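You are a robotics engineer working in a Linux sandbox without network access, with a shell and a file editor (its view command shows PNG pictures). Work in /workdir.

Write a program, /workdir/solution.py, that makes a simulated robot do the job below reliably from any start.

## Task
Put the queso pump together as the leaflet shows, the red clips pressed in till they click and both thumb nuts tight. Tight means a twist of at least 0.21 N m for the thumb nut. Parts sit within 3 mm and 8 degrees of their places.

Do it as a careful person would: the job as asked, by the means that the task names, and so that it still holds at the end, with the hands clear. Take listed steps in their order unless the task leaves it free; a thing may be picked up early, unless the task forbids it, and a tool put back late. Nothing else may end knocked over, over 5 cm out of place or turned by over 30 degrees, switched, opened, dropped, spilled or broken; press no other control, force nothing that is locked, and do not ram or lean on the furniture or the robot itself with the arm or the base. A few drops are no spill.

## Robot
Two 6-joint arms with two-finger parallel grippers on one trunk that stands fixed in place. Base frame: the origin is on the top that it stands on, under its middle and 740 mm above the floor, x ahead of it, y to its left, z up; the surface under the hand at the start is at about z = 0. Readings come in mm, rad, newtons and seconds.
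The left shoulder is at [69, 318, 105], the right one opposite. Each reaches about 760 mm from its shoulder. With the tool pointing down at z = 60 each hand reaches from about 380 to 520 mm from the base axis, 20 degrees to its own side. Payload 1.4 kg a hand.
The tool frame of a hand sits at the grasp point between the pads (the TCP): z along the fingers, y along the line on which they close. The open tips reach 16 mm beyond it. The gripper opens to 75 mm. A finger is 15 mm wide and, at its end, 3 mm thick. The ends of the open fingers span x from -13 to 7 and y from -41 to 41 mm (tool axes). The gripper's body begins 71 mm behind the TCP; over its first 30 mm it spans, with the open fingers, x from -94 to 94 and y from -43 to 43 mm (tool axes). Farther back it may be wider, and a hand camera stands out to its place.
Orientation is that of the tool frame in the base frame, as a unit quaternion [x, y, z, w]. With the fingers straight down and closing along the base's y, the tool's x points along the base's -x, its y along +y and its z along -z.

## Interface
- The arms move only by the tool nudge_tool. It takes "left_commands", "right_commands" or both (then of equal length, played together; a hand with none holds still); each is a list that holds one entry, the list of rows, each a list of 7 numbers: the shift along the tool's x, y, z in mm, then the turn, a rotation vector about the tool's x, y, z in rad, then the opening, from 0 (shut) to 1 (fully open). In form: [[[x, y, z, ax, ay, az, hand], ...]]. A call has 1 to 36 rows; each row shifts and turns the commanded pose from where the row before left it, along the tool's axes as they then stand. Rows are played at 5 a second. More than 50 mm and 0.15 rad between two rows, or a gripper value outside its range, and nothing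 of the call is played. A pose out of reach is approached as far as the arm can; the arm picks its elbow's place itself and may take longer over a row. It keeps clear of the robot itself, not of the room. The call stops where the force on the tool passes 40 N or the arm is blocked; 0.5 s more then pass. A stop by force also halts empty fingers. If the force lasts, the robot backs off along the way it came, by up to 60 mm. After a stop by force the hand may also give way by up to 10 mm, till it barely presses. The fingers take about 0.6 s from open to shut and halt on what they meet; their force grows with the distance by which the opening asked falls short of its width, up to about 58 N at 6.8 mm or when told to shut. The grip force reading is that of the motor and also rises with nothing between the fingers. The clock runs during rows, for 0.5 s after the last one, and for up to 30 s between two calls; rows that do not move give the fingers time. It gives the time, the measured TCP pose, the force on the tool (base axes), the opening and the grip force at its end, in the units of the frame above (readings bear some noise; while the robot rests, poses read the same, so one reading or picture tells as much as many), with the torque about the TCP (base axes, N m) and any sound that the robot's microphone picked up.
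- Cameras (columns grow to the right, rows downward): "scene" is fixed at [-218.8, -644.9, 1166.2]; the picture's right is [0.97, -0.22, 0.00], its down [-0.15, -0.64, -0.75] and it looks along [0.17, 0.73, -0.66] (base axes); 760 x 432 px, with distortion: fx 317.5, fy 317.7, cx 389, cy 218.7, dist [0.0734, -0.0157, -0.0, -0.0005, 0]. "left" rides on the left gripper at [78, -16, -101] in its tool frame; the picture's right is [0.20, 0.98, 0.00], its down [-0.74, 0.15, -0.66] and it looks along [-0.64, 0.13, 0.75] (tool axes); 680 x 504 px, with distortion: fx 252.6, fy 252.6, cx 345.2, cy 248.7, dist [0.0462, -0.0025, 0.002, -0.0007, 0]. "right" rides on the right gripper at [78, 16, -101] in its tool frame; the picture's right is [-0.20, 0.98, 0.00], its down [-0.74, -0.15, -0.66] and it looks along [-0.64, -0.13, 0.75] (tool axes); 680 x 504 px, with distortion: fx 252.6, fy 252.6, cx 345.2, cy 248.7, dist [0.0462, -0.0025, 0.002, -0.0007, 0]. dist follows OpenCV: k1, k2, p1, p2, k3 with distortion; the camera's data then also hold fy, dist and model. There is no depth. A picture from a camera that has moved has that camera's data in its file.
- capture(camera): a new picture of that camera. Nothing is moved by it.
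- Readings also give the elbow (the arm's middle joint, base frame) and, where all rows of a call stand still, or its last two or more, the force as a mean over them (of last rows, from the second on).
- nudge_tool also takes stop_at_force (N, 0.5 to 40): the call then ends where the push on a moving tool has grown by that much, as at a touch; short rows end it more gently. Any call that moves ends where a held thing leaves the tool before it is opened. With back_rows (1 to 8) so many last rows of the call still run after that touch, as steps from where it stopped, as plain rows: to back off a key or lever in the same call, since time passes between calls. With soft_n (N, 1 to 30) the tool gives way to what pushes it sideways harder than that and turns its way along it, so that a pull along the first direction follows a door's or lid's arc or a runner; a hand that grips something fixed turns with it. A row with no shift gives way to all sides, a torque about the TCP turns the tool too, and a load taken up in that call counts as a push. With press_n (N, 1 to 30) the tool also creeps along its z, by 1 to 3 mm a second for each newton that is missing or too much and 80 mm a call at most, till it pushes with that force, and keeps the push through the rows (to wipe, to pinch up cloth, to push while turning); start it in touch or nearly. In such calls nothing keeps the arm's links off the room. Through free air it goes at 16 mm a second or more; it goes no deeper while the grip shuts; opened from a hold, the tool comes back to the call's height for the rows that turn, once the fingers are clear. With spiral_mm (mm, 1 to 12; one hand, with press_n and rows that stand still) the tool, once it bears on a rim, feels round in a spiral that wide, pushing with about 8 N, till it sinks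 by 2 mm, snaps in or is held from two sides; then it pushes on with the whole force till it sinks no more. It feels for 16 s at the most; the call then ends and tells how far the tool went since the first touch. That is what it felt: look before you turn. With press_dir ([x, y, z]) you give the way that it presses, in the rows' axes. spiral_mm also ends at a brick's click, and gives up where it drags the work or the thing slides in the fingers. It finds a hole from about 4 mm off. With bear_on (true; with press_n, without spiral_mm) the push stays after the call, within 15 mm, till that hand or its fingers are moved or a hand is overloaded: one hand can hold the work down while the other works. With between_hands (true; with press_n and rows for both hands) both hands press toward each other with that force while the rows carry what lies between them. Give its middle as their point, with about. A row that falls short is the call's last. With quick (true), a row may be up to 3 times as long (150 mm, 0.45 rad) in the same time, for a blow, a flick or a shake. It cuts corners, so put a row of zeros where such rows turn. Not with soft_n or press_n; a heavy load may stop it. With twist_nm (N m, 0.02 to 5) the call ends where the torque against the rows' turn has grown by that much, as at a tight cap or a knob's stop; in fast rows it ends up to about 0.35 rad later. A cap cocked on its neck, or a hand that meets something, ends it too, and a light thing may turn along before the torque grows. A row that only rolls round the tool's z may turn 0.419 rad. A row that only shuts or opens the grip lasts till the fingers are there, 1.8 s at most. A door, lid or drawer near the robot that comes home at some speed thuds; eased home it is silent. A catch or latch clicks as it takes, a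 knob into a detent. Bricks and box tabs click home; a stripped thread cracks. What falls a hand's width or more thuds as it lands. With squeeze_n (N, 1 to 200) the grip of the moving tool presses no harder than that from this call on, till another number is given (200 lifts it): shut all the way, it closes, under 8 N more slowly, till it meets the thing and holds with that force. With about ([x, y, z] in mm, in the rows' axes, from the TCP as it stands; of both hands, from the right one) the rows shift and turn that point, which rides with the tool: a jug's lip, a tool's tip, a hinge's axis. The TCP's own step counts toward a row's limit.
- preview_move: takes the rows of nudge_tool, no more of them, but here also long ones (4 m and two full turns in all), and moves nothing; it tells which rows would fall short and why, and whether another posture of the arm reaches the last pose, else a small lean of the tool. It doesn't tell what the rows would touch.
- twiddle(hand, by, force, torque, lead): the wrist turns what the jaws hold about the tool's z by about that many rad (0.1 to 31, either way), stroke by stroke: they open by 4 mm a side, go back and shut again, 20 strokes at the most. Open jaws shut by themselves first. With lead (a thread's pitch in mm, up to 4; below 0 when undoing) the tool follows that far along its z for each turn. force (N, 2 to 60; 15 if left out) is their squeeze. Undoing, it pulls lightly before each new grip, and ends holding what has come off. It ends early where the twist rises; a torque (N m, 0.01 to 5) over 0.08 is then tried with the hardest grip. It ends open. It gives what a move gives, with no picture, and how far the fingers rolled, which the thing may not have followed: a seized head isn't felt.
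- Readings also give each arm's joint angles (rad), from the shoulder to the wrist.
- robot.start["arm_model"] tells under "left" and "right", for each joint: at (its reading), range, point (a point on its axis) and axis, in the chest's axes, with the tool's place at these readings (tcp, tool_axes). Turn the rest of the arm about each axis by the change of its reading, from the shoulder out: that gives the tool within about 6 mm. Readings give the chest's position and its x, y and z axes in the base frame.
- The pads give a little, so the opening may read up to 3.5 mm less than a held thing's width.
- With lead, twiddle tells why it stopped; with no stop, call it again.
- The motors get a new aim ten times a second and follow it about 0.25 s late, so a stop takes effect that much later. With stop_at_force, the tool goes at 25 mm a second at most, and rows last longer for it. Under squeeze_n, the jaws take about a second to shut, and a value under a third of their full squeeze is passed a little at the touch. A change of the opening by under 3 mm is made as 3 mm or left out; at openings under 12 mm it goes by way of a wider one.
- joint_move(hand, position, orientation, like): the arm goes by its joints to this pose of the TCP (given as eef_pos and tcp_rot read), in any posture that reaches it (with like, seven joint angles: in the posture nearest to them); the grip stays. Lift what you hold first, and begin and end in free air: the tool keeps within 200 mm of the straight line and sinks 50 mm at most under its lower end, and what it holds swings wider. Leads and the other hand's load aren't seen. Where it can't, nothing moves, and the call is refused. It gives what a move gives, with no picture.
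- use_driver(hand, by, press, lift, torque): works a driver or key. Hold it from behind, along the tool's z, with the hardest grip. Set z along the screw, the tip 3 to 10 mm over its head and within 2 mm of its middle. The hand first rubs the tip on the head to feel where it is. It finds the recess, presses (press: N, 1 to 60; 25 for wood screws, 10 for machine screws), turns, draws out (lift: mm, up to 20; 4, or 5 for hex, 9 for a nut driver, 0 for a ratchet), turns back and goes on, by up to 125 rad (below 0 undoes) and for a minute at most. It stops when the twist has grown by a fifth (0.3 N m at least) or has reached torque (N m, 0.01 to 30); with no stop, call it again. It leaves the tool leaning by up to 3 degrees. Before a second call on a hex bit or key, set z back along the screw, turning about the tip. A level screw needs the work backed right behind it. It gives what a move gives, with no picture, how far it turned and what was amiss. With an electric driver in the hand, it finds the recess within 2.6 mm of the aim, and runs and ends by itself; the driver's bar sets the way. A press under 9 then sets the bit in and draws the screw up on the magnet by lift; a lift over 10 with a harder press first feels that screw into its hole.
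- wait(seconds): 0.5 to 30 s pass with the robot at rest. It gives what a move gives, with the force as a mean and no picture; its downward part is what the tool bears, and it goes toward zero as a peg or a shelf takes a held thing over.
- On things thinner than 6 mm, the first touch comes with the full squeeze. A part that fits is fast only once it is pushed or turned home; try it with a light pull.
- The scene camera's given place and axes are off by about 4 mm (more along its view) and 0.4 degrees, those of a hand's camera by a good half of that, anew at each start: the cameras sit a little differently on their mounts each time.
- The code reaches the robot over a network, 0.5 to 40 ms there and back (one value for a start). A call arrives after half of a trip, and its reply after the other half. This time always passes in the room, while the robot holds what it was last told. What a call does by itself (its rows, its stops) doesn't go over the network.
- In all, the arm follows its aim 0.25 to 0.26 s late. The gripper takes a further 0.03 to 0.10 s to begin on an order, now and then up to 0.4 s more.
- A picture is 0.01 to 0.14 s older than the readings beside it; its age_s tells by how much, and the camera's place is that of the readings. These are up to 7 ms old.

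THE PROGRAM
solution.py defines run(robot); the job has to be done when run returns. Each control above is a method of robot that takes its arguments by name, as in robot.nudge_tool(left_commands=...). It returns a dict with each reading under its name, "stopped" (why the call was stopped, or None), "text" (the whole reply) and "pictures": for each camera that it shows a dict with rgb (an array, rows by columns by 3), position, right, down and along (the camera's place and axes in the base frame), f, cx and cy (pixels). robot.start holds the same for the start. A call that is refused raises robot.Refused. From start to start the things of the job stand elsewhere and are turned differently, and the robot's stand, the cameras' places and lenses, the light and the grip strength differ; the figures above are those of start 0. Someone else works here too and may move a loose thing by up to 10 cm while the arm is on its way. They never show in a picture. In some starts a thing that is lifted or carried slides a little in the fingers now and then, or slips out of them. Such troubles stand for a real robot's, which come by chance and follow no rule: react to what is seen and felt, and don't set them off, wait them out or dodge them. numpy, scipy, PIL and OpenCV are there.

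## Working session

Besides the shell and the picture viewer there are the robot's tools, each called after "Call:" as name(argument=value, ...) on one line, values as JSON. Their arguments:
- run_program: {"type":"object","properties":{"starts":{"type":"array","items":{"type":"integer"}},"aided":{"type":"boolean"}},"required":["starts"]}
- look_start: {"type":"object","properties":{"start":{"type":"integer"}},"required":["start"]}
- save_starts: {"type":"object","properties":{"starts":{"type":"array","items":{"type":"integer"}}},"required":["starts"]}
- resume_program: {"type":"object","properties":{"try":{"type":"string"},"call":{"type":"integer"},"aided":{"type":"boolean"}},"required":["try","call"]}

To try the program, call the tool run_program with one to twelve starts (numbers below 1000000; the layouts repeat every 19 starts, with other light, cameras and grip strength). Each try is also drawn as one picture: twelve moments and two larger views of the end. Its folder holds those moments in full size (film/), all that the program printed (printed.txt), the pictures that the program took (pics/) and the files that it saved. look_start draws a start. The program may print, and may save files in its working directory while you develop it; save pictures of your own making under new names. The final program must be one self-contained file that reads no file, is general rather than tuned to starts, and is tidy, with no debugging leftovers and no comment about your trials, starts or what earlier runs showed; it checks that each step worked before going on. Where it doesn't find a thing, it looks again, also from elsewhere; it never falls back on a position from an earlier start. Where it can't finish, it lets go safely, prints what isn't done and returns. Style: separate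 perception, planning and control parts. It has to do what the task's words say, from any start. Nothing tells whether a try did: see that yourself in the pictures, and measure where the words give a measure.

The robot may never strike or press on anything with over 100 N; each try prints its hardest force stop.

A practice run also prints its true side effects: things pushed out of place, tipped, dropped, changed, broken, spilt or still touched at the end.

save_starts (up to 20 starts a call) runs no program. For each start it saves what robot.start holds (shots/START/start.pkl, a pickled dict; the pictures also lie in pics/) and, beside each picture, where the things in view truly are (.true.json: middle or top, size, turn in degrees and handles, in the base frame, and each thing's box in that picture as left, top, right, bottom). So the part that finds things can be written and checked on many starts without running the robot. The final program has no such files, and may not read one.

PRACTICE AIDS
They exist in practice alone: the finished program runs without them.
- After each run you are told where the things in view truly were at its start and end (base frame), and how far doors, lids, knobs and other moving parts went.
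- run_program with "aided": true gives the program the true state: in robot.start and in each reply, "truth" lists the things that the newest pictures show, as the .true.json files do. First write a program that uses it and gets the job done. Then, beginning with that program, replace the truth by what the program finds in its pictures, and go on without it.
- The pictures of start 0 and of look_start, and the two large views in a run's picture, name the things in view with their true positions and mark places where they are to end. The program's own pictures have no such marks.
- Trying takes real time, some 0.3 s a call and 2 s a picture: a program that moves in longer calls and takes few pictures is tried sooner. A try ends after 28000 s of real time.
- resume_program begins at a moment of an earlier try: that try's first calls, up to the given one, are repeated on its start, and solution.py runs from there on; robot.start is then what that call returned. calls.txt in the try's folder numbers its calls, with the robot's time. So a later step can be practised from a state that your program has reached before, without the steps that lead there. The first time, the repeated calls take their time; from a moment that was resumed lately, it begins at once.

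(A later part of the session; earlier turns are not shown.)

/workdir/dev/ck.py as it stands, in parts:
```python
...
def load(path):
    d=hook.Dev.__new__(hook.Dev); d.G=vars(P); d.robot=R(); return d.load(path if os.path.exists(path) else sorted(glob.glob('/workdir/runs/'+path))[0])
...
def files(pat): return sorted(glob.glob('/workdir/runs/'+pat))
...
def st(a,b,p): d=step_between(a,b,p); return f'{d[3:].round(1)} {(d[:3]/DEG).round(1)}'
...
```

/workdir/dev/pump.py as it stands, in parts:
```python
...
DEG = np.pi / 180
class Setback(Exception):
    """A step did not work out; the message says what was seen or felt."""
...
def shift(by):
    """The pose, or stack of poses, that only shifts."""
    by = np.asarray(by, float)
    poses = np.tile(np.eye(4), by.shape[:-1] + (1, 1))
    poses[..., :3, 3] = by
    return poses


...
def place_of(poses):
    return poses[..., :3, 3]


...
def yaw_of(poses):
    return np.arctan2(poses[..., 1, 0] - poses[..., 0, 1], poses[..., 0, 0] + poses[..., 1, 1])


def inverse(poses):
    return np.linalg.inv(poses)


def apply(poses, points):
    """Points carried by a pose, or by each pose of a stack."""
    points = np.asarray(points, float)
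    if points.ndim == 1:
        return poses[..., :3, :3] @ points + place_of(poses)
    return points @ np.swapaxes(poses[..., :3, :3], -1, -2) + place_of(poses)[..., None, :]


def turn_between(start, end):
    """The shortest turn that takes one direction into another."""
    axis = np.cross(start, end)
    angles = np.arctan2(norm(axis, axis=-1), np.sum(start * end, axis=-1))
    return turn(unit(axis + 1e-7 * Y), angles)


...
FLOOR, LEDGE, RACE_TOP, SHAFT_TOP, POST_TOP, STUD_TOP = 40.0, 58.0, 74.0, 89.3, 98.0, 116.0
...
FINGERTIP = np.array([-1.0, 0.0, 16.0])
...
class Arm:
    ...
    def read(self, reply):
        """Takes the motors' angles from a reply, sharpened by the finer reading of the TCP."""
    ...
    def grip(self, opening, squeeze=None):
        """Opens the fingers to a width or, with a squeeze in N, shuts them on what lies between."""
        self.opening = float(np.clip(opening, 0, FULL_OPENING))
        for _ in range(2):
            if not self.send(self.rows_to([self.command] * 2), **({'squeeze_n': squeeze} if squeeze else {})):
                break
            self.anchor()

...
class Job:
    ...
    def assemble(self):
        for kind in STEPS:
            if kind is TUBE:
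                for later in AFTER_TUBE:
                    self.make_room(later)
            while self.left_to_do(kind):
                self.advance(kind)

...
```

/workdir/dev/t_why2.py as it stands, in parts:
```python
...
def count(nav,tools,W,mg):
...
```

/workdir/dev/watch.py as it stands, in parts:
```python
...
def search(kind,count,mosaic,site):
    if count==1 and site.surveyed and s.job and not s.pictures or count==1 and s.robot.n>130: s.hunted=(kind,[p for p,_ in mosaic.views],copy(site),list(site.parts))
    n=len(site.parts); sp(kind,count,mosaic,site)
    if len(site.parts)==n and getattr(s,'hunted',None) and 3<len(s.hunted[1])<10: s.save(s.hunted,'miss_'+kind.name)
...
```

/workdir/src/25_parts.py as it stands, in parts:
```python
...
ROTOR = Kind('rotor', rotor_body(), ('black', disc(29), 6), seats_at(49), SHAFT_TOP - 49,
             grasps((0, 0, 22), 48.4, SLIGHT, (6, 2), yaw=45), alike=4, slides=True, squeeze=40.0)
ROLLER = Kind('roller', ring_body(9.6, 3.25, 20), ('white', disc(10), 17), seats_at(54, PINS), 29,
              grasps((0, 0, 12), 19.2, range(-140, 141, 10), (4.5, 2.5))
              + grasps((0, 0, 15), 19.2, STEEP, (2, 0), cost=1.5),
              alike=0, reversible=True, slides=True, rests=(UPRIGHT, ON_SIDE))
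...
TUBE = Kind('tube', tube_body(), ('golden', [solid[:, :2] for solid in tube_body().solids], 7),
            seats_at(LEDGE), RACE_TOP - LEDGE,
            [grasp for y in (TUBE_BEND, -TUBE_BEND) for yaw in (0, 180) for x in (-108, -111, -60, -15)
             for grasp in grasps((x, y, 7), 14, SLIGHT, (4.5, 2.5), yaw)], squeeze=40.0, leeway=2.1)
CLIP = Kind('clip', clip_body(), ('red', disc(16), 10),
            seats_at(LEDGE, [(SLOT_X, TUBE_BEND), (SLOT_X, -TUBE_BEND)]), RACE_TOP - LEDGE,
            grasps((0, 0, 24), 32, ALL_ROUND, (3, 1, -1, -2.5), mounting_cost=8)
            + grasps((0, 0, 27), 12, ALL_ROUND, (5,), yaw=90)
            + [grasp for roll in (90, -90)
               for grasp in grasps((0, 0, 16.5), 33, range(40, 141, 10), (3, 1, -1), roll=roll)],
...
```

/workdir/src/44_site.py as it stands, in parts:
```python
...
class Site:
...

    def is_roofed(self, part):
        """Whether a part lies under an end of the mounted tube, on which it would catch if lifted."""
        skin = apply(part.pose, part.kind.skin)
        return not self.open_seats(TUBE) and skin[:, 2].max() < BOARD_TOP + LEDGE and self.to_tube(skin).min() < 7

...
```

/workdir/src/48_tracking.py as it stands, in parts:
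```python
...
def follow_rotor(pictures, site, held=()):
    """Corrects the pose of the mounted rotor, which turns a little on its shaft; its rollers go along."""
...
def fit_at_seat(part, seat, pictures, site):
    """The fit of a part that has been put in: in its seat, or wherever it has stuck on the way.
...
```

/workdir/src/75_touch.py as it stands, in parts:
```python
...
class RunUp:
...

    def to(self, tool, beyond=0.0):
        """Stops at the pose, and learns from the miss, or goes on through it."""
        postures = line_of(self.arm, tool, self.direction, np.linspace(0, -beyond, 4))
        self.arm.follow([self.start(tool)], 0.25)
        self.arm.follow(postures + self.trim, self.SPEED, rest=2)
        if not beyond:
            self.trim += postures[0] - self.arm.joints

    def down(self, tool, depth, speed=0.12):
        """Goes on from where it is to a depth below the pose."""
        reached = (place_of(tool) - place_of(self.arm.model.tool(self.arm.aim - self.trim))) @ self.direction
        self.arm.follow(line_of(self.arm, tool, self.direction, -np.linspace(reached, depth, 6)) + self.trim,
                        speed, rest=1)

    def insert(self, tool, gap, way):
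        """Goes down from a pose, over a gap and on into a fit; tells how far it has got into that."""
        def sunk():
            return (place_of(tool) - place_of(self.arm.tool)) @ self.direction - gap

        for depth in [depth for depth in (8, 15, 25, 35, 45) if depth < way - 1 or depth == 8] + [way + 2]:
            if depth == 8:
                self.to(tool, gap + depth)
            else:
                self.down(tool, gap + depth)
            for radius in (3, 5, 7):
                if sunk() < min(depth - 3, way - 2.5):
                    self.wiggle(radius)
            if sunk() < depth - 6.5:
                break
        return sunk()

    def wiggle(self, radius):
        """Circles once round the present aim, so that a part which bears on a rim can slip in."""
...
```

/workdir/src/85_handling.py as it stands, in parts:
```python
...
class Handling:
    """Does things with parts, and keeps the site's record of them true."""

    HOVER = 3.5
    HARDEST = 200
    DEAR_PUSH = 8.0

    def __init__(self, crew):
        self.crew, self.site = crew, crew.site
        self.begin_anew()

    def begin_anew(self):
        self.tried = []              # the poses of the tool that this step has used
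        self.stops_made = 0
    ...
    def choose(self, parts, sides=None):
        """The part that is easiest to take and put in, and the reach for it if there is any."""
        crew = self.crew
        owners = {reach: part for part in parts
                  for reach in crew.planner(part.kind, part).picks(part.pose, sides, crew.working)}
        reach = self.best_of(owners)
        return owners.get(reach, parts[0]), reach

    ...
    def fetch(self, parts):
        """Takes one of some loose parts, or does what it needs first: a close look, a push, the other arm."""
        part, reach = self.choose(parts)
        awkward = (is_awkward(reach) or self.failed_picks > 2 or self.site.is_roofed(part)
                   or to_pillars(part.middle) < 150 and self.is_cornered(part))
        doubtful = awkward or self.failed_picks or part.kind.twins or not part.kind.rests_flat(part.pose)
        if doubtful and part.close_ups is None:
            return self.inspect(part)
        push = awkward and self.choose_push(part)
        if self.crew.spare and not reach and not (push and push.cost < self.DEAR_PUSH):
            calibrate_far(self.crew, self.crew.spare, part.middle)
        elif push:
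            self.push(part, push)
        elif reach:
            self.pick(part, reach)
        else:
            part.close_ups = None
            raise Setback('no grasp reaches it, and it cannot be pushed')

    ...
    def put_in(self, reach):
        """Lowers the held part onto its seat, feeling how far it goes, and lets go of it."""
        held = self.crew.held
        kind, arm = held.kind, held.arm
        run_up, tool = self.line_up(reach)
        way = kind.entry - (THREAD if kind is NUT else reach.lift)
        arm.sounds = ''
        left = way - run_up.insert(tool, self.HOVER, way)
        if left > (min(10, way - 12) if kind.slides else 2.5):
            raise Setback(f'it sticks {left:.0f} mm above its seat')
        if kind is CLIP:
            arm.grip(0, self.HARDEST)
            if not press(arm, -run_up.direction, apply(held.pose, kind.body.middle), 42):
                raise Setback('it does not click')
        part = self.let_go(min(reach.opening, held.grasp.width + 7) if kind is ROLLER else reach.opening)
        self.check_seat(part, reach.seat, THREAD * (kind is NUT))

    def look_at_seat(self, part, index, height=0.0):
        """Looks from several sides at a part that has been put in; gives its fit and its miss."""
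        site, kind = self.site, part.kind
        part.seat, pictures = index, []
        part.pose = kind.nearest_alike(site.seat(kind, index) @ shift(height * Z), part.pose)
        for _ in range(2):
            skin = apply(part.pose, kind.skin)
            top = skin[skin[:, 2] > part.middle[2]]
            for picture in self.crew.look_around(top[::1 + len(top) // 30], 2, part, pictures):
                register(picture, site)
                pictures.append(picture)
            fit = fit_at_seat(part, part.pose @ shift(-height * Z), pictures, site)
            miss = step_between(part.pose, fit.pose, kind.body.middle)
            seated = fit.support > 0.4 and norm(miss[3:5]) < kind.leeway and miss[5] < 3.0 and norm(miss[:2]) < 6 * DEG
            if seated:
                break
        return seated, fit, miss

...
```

```bash
cd /workdir && cat > dev/t_lat.py <<'EOF'
import glob,re,numpy as np,collections
# lateral miss at the last 'run' line of each insertion, by kind, with what followed
res=collections.defaultdict(list)
for f in sorted(glob.glob('/workdir/runs/03[124]_*/log.txt')):
    L=open(f).read().split('\n'); kind=None; last=None; wig=[]
    for l in L:
        m=re.search(r'choose (\w+) ',l)
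        if m: kind=m.group(1)
        m=re.search(r'run \((.*?)\) tip miss \[(.*?)\]',l)
        if m:
            if m.group(1).strip(): last=np.array(m.group(2).split(),float)
            else: wig=[]
        m=re.search(r'wiggle \((\d)',l)
        if m: wig.append(int(m.group(1)))
        if 'at seat' in l and last is not None:
            sup=float(l.split('at seat')[1].split()[1])
            res[kind].append((round(float(np.hypot(*last[:2])),1),sup,max(wig+[0]),f.split('/')[-2])); last=None
for k,v in res.items():
    v.sort(reverse=True); print(k,len(v),v[:5]); print('   wiggles',collections.Counter(x[2] for x in v))
EOF
python3 dev/t_lat.py; grep -m3 "tip miss" runs/034_start262/log.txt
```

```text
bush 35 [(2.4, 0.96, 0, '034_start263'), (2.1, 0.96, 3, '034_start264'), (1.6, 0.97, 0, '032_start237'), (1.5, 0.97, 0, '032_start245'), (1.5, 0.96, 0, '031_start225')]
   wiggles Counter({0: 30, 3: 4, 7: 1})
rotor 35 [(2.3, 0.8, 0, '034_start263'), (2.0, 0.8, 0, '032_start245'), (1.7, 0.75, 0, '034_start264'), (1.5, 0.8, 0, '031_start225'), (1.4, 0.78, 0, '032_start244')]
   wiggles Counter({0: 35})
roller 140 [(7.9, 0.23, 7, '034_start239'), (6.2, 0.25, 7, '034_start262'), (4.4, 0.89, 7, '032_start248'), (3.0, 0.83, 0, '031_start213'), (2.9, 0.83, 5, '031_start223')]
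   wiggles Counter({0: 115, 3: 10, 7: 8, 5: 7})
retainer 32 [(1.6, 0.78, 0, '034_start263'), (1.3, 0.74, 0, '031_start228'), (1.2, 0.74, 0, '031_start213'), (1.1, 0.78, 0, '034_start265'), (1.1, 0.75, 0, '032_start235')]
   wiggles Counter({0: 32})
tube 34 [(2.1, 0.73, 0, '034_start241'), (2.0, 0.87, 3, '031_start221'), (1.8, 0.87, 0, '031_start220'), (1.8, 0.85, 0, '032_start237'), (1.6, 0.9, 0, '034_start265')]
   wiggles Counter({0: 31, 3: 3})
clip 62 [(2.8, 0.81, 3, '031_start227'), (2.6, 0.83, 0, '031_start214'), (2.5, 0.86, 5, '034_start263'), (2.3, 0.82, 0, '031_start225'), (2.1, 0.82, 0, '034_start241')]
   wiggles Counter({0: 42, 5: 9, 3: 6, 7: 5})
cover 30 [(3.6, 0.8, 3, '034_start263'), (2.7, 0.63, 5, '034_start241'), (1.8, 0.79, 0, '032_start245'), (1.6, 0.71, 0, '031_start220'), (1.6, 0.66, 5, '034_start238')]
   wiggles Counter({0: 25, 3: 3, 5: 2})
nut 60 [(2.9, 0.92, 5, '032_start235'), (2.3, 0.87, 3, '034_start241'), (2.3, 0.87, 3, '031_start214'), (2.2, 0.89, 3, '031_start222'), (2.1, 0.84, 0, '032_start233')]
   wiggles Counter({0: 54, 3: 3, 5: 2, 7: 1})
[51 105s]   run () tip miss [ 0.6  0.  -1.2] [-0.1 -0.1  0. ]deg F [ 0.3  0.5 -0.5]
[54 110s]   run () tip miss [0.1 0.1 0. ] [-0.1  0.1 -0. ]deg F [-0.1  1.1  0.3]
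[57 115s]   run (11.5,) tip miss [  0.1  -0.  -10.9] [0.4 0.1 0.1]deg F [-0.6 -0.3  0.4]
```

```bash
cd /workdir && python3 - <<'EOF'
def sub(f,a,b):
    s=open(f).read(); assert s.count(a)==1,(f,a,s.count(a)); open(f,'w').write(s.replace(a,b))
sub('src/75_touch.py','''        if not beyond:
            self.trim += postures[0] - self.arm.joints
''','''        if not beyond:
            if self.miss(tool)[2] > 4.6:
                raise Setback('something holds it up above its seat')
            self.trim += postures[0] - self.arm.joints
''')
sub('src/75_touch.py','''    def to(self, tool, beyond=0.0):''','''    def miss(self, tool):
        """How far the fingertips are from where a pose has them; the last axis is that of the descent."""
        return (apply(self.arm.tool, FINGERTIP) - apply(tool, FINGERTIP)) @ turn_between(Z, self.direction)[:3, :3]

    def to(self, tool, beyond=0.0):''')
sub('src/75_touch.py','''            return (place_of(tool) - place_of(self.arm.tool)) @ self.direction - gap
''','''            return -self.miss(tool)[2] - gap
''')
sub('src/75_touch.py','''                    self.wiggle(radius)
            if sunk() < depth - 6.5:''','''                    self.wiggle(radius)
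            if norm(self.miss(tool)[:2]) > 4.8:
                raise Setback('it has gone down beside its seat')
            if sunk() < depth - 6.5:''')
sub('src/85_handling.py','''        if kind is CLIP:
            arm.grip(0, self.HARDEST)''','''        if kind is TUBE:
            run_up.down(shift(self.SNUG * self.site.housing[:3, 0]) @ tool, self.HOVER + way - 0.5)
        if kind is CLIP:
            arm.grip(0, self.HARDEST)''')
sub('src/85_handling.py','''    HOVER = 3.5
''','''    HOVER = 3.5
    SNUG = 2.2                       # how far the tube is pushed on, so that its bend lies against the race
''')
sub('src/85_handling.py','''        """Takes one of some loose parts, or does what it needs first: a close look, a push, the other arm."""
        part, reach = self.choose(parts)
''','''        """Takes one of some loose parts, or does what it needs first: a close look, a push, the other arm.

        One that lies in the housing comes first, as it may be in the way of the rest.
        """
        part, reach = self.choose([part for part in parts if self.site.in_housing(part)] or parts)
''')
sub('src/44_site.py','''    def is_roofed(self, part):''','''    def in_housing(self, part):
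        """Whether a part lies too high to be on the board."""
        return apply(part.pose, part.kind.skin)[:, 2].min() > self.housing[2, 3] + FLOOR - 6

    def is_roofed(self, part):''')
sub('src/85_handling.py','''                pictures.append(picture)
            fit = fit_at_seat(''','''                pictures.append(picture)
            if kind is ROLLER:
                follow_rotor(pictures, site)
            fit = fit_at_seat(''')
EOF
python3 build.py h_tube && cat > dev/t_x.py <<'EOF'
from ck import *
import json
# offline: the seat checks with the new code
for kind in ('tube','roller'):
  for f in files(f'034_*/ck_*_seat_{kind}.pkl'):
    part,seat,pictures,site=load(f)
    part.kind=getattr(P,kind.upper())
    t=time.time()
    if kind=='roller':
        rotor=next(p for p in site.parts if p.kind is ROTOR); y0=yaw_of(inverse(site.housing)@rotor.pose)
        follow_rotor(pictures,site); extra=f'rotor {((y0/DEG+45)%90-45):.1f} -> {((yaw_of(inverse(site.housing)@rotor.pose)/DEG+45)%90-45):.1f}'
    else: extra=''
    fit=fit_at_seat(part,part.pose,pictures,site)
    print(f.split('/')[-2],f.split('/')[-1][3:7],len(pictures),f'{fit.support:.2f}',st(part.pose,fit.pose,part.kind.body.middle),extra,f'{time.time()-t:.1f}s')
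EOF
cd dev && OMP_NUM_THREADS=1 python3 t_x.py
```

```text
034_start238 0338 2 0.90 [-2.6 -0.1  0.3] [ 0.1 -0.1 -0.1]  0.2s
034_start238 0342 4 0.91 [-2.8 -0.3  0.1] [ 0.1 -0.1 -0.2]  0.4s
034_start238 0367 2 0.86 [ 0.7  1.5 -0.2] [ 0.3 -0.2  0.3]  0.2s
034_start240 0423 2 0.89 [-1.6 -0.5 -0.1] [ 0.1 -0.1  0.1]  0.2s
034_start241 0424 2 0.77 [-3.2  0.3  0.5] [-0.1 -0.3  0.1]  0.2s
034_start241 0428 4 0.80 [-3.3  0.3  0.3] [-0.2 -0.3  0.2]  0.4s
034_start241 0459 2 0.81 [-3.3  0.3  0.1] [-0.2 -0.5  0. ]  0.2s
034_start242 0327 2 0.80 [-3.1  0.   0.4] [-1.2  0.2 -0.3]  0.2s
034_start263 0336 2 0.93 [ 0.2 -2.8 -0.8] [ 0.1 -0.1 -0.3]  0.2s
034_start264 0258 2 0.87 [-0.  -1.8  0.2] [-0.   0.3 -0.9]  0.2s
034_start265 0309 2 0.91 [-1.2 -1.1 -0.2] [-0.4 -0.2 -0.1]  0.2s
034_start266 0311 2 0.88 [-3.  -1.3 -0.9] [-0.9 -0.2 -0.3]  0.2s
034_start266 0315 4 0.83 [-1.9  0.2 -1.5] [-0.3  0.3  0.5]  0.4s
034_start267 0335 2 0.77 [-1.9  0.1  0.5] [ 0.1 -0.   0.1]  0.2s
034_start268 0358 2 0.84 [ 2.6 -0.1  0.8] [ 0.1  0.1 -0. ]  0.2s
034_start268 0362 4 0.79 [ 3.7 -1.3 -0.3] [-0.3  0.3  0. ]  0.4s
034_start238 0147 2 0.86 [-0.2 -0.2 -0.5] [-0.2 -0.5  0. ] rotor -0.7 -> -1.2 0.2s
034_start238 0180 2 0.85 [-0.4  1.  -1.4] [ 0.7 -0.7  0.3] rotor -0.8 -> -0.6 0.3s
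034_start238 0214 2 0.87 [-0.2 -0.4 -0.1] [ 1.  -0.3  0.4] rotor -0.3 -> 4.1 0.3s
034_start238 0250 2 0.86 [-0.2 -0.   0.2] [0.4 0.2 0.3] rotor 4.9 -> 4.3 0.3s
034_start239 0126 2 0.84 [ 0.3 -0.4  0.4] [ 0.4 -0.9  0.7] rotor 0.6 -> 1.1 0.3s
034_start239 0157 2 0.86 [-0.7  0.1  1.1] [-0.1 -0.7  0.7] rotor 0.0 -> -4.8 0.3s
034_start239 0192 2 0.84 [0.3 0.  1.1] [ 0.7 -0.3  0.9] rotor -4.8 -> -5.3 0.3s
034_start239 0237 2 0.87 [-0.4 -0.6  1.9] [ 0.3 -1.3 -0.3] rotor -5.0 -> 0.0 0.3s
034_start239 0241 4 0.80 [-0.6 -0.6  1.4] [-0.1 -0.5  0.9] rotor -5.0 -> 0.2 0.6s
034_start239 0283 2 0.21 [-0.2  0.1  0.9] [ 0.8 -1.4 -0.1] rotor -7.4 -> 5.0 0.3s
034_start239 0288 4 0.17 [-0.2 -0.1  0.8] [ 3.1 -2.4  0. ] rotor -7.4 -> 4.9 0.6s
034_start240 0177 2 0.86 [-0.1 -0.1 -0.2] [-0.3 -0.5  0.6] rotor 0.3 -> 1.5 0.2s
034_start240 0213 2 0.87 [-0.1 -0.1 -0.6] [-0.  -0.5  0.1] rotor 1.4 -> -1.3 0.3s
034_start240 0291 2 0.90 [ 1.2  0.3 -0.3] [ 0.1 -0.1 -0. ] rotor 0.4 -> -2.8 0.3s
034_start240 0357 2 0.88 [-0.3 -0.2 -1. ] [ 0.7  0.1 -0. ] rotor -3.7 -> -3.8 0.3s
034_start241 0160 2 0.83 [-0.8 -0.3  1. ] [-0.5 -0.5  0.8] rotor 0.4 -> -0.6 0.3s
034_start241 0190 2 0.80 [-0.3  0.   1.7] [ 0.9 -0.7  0.6] rotor -0.9 -> -1.7 0.3s
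034_start241 0220 2 0.81 [-0.4  0.1  1.2] [ 0.8 -0.2 -0.1] rotor -1.8 -> 4.5 0.3s
034_start241 0336 2 0.77 [ 0.3 -1.   1.1] [ 0.5 -0.1  1.8] rotor -3.9 -> -1.3 0.4s
034_start242 0127 2 0.88 [-0.3  0.1  0.1] [-0.7 -0.4  0.2] rotor 0.3 -> 5.4 0.3s
034_start242 0162 2 0.79 [-0.6 -0.1 -0. ] [-0.4 -0.6  1.3] rotor 4.8 -> 2.0 0.2s
034_start242 0187 2 0.88 [-0.2 -0.1  0.5] [ 0.3 -0.7  0.7] rotor 4.0 -> 2.1 0.3s
034_start242 0231 2 0.85 [ 0.2 -0.8  0.1] [ 0.6 -0.6  0.7] rotor 2.8 -> 5.0 0.3s
034_start262 0122 2 0.90 [-0.1  0.4 -0. ] [ 0.2 -0.3  0.3] rotor 0.2 -> 0.8 0.2s
034_start262 0157 2 0.85 [-0.6  0.2 -0.5] [ 0.5 -0.4  0.4] rotor 2.2 -> 0.9 0.3s
034_start262 0186 2 0.91 [-0.2 -0.3 -0.3] [-0.4 -0.1 -0.2] rotor 0.4 -> 4.8 0.3s
034_start262 0237 2 0.21 [-0.2  0.3  1.2] [-0.8  1.3  0.2] rotor 0.3 -> 3.6 0.3s
034_start262 0241 4 0.17 [-0.2  0.1 -0.4] [ 0.4 -1.6  0. ] rotor 0.3 -> 3.5 0.6s
034_start263 0157 2 0.89 [-0.1  0.4 -0.4] [ 0.5 -0.2  0.3] rotor -0.6 -> -4.6 0.2s
034_start263 0190 2 0.86 [ 0.6  0.5 -0.5] [ 0.4 -0.3  0.2] rotor -4.6 -> -5.0 0.2s
034_start263 0220 2 0.90 [ 0.6  0.4 -1.4] [ 0.1 -0.3 -0.3] rotor -5.0 -> -5.5 0.2s
034_start263 0272 2 0.89 [-0.4  0.3 -0.4] [ 0.3 -0.5  0.1] rotor -4.9 -> -0.7 0.3s
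034_start264 0126 2 0.88 [ 0.  -0.5 -0.4] [ 0.2 -0.5  0.4] rotor -0.1 -> -0.5 0.2s
034_start264 0151 2 0.87 [-0.1  0.1  0.1] [ 0.3 -0.2  0.3] rotor -0.5 -> 2.5 0.3s
034_start264 0179 2 0.88 [ 0.3 -0.5  0. ] [-0.4 -0.4 -0.6] rotor 2.7 -> 5.1 0.3s
034_start264 0210 2 0.84 [-0.2 -0.5 -0.3] [-0.2  0.1 -0. ] rotor 4.7 -> 2.9 0.3s
034_start265 0128 2 0.87 [-0.2 -0.1 -1.1] [-0.1 -0.2  0.6] rotor -0.5 -> 0.8 0.3s
034_start265 0162 2 0.91 [ 0.1  0.1 -0.5] [ 0.4 -0.4  1.1] rotor 0.5 -> 0.4 0.3s
034_start265 0194 2 0.90 [-0.   0.6 -0.6] [0.7 0.2 0.6] rotor -0.3 -> 1.7 0.4s
034_start265 0220 2 0.89 [ 0.2 -0.4 -0.8] [ 0.3 -0.2  0.3] rotor -0.0 -> 2.5 0.4s
034_start266 0130 2 0.89 [ 0.6  0.4 -0.6] [ 0.6 -0.3  0.4] rotor -0.1 -> -0.6 0.3s
034_start266 0157 2 0.89 [-0.9 -0.5 -1.1] [ 0.5 -0.8 -0.2] rotor 0.3 -> 1.0 0.3s
034_start266 0182 2 0.86 [-0.1  0.  -0.9] [-0.2 -0.8 -0.6] rotor 1.3 -> -2.9 0.3s
034_start266 0241 2 0.86 [ 0.1 -0.4 -0.8] [ 0.2 -0.2 -0. ] rotor 0.6 -> 4.4 0.3s
034_start267 0164 2 0.88 [-0.1 -0.3  0.7] [-0.8 -0.7  0.3] rotor 0.3 -> -0.3 0.3s
034_start267 0191 2 0.82 [0.4 0.1 0.2] [ 0.2 -1.   0.1] rotor -0.1 -> -5.5 0.3s
034_start267 0224 2 0.86 [-0.1 -0.   0.2] [ 0.3 -0.5 -0.5] rotor 0.7 -> -0.2 0.4s
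034_start267 0276 2 0.85 [-0.2 -0.1 -0.5] [ 0.5 -0.3 -0.1] rotor -0.2 -> 0.3 0.4s
034_start268 0143 2 0.85 [-0.5  0.3  0.1] [-0.3 -0.4  0.5] rotor -0.3 -> 0.3 0.3s
034_start268 0170 2 0.86 [-0.5 -0.2  0.7] [ 0.6 -0.3  0.4] rotor -0.2 -> -1.3 0.3s
034_start268 0201 2 0.84 [-0.4  0.5  0.1] [ 0.3 -0.7 -0.1] rotor -1.0 -> -3.3 0.3s
034_start268 0229 2 0.90 [-0.3 -0.1  0.9] [-0.1  0.2  0.8] rotor -2.7 -> -0.5 0.4s
```

```bash
cd /workdir && for f in runs/0[23]*/log.txt; do grep -H -B3 "slipped in\|does not show between" $f | grep -v outright | cut -c1-170 | sed 's#runs/##; s#/log.txt##' | tail -3; done 2>/dev/null | grep -c "slipped\|between"; for f in runs/02[89]*/log.txt runs/03*/log.txt; do grep -H -B4 "slipped in\|does not show between" $f | grep -v outright | cut -c1-150 | sed 's#runs/##; s#/log.txt##' ; done 2>/dev/null | head -90
```

```text
8
029_start209-[486 947s]  follow_held 0.54/1616 0.37/1706 [-0.2  0.2  0.5] [ 0.1 -0.3  0.1]deg w 47.6 ov1
029_start209-[486 947s] places 3 left cost 0.3 seat 0 w 47/61 at [337. 353. 136.] lean 9
029_start209-[487 950s]   reply stopped in row 4 (left hand): the held thing left the tool; the commanded pose is now the measured one {}
029_start209:[487 950s] !! cover: it has slipped in the fingers
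031_start221-[417 799s]  follow_held 0.86/245 0.87/245 [-0.1  0.1  0.1] [-0.1 -0.3  0. ]deg w 31.4 ov88
031_start221-[417 799s] places 75 left cost 9.7 seat None w 32/46 at [275. 157.  32.] lean 3
031_start221-[419 810s]   reply stopped in row 29 (left hand): the held thing left the tool; the commanded pose is now the measured one {
031_start221:[419 810s] !! clip: it has slipped in the fingers
--
031_start221-[515 1012s]  first_held 0.31/376 [1.8 0.  2.7] [-0.   0.5 -0. ]deg w 28.2 ov116
031_start221-[517 1014s]  follow_held 0.12/373 0.72/333 [-1.6  1.4 -1.2] [2.6 1.4 0.8]deg w 28.2 ov117
031_start221-[517 1014s] places 71 right cost 9.9 seat None w 33/47 at [ 281. -209.   34.] lean 12
031_start221-[518 1018s]   reply stopped in row 1 (right hand): the held thing left the tool; the commanded pose is now the measured one 
031_start221:[518 1018s] !! clip: it has slipped in the fingers
031_start227-[186 318s] choose roller left cost 1.1 seat 0 w 19/33 at [387.  29.  35.] lean 0
031_start227-[188 322s]  land miss [-1.6 -0.4 -0.3]
031_start227-[190 324s]  first_held 0.61/143 [-0.5 -0.1 -1.7] [ 0.  -0.3  0. ]deg w 17.5 ov39
031_start227-[191 326s]   reply stopped in row 6 (left hand): the held thing left the tool; the commanded pose is now the measured one {}
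031_start227:[191 326s] !! roller: it has slipped in the fingers
032_start244-[84 182s]  follow_held 0.81/302 0.82/310 [-0.1  0.2  0.2] [ 0.3 -0.   0. ]deg w 33.6 ov3
032_start244-[84 182s] places 82 left cost 1.5 seat 0 w 35/42 at [224.  79.  73.] lean 2
032_start244-[86 186s]   reply stopped in row 10 (left hand): the held thing left the tool; the commanded pose is now the measured one {'
032_start244:[86 186s] !! bush: it has slipped in the fingers
032_start249-[123 230s] choose roller left cost 0.4 seat 0 w 19/33 at [298. 134.  35.] lean 10
032_start249-[125 234s]  land miss [-0.1 -0.   0.6]
032_start249-[127 236s]  first_held 0.62/138 [0.  0.2 0.8] [ 0.3 -0.5  0. ]deg w 17.9 ov23
032_start249-[128 238s]   reply stopped in row 5 (left hand): the held thing left the tool; the commanded pose is now the measured one {}
032_start249:[128 238s] !! roller: it has slipped in the fingers
034_start263-[490 980s]  first_held 0.73/1924 [0.1 0.1 0.1] [-0.  -0.2 -0.1]deg w 47.5 ov108
034_start263-[492 982s]  follow_held 0.74/1924 0.74/1924 [ 0.  0. -0.] [ 0. -0.  0.]deg w 47.5 ov109
034_start263-[492 982s] places 3 right cost 0.7 seat 0 w 47/61 at [225.  77. 133.] lean 20
034_start263-[493 984s]   reply stopped in row 6 (right hand): the held thing left the tool; the commanded pose is now the measured one {
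034_start263:[493 984s] !! cover: it has slipped in the fingers
034_start264-[1213 2287s] choose nut left cost 2.6 seat 0 w 30/44 at [295. 351. 139.] lean 22
034_start264-[1215 2291s]  land miss [0.7 0.1 0.2]
034_start264-[1217 2293s]  first_held 0.93/216 [ 0.6  0.2 -0.3] [-0.   0.4  0. ]deg w 28.9 ov283
034_start264-[1218 2295s]   reply stopped in row 5 (left hand): the held thing left the tool; the commanded pose is now the measured one 
034_start264:[1218 2295s] !! nut: it has slipped in the fingers
```

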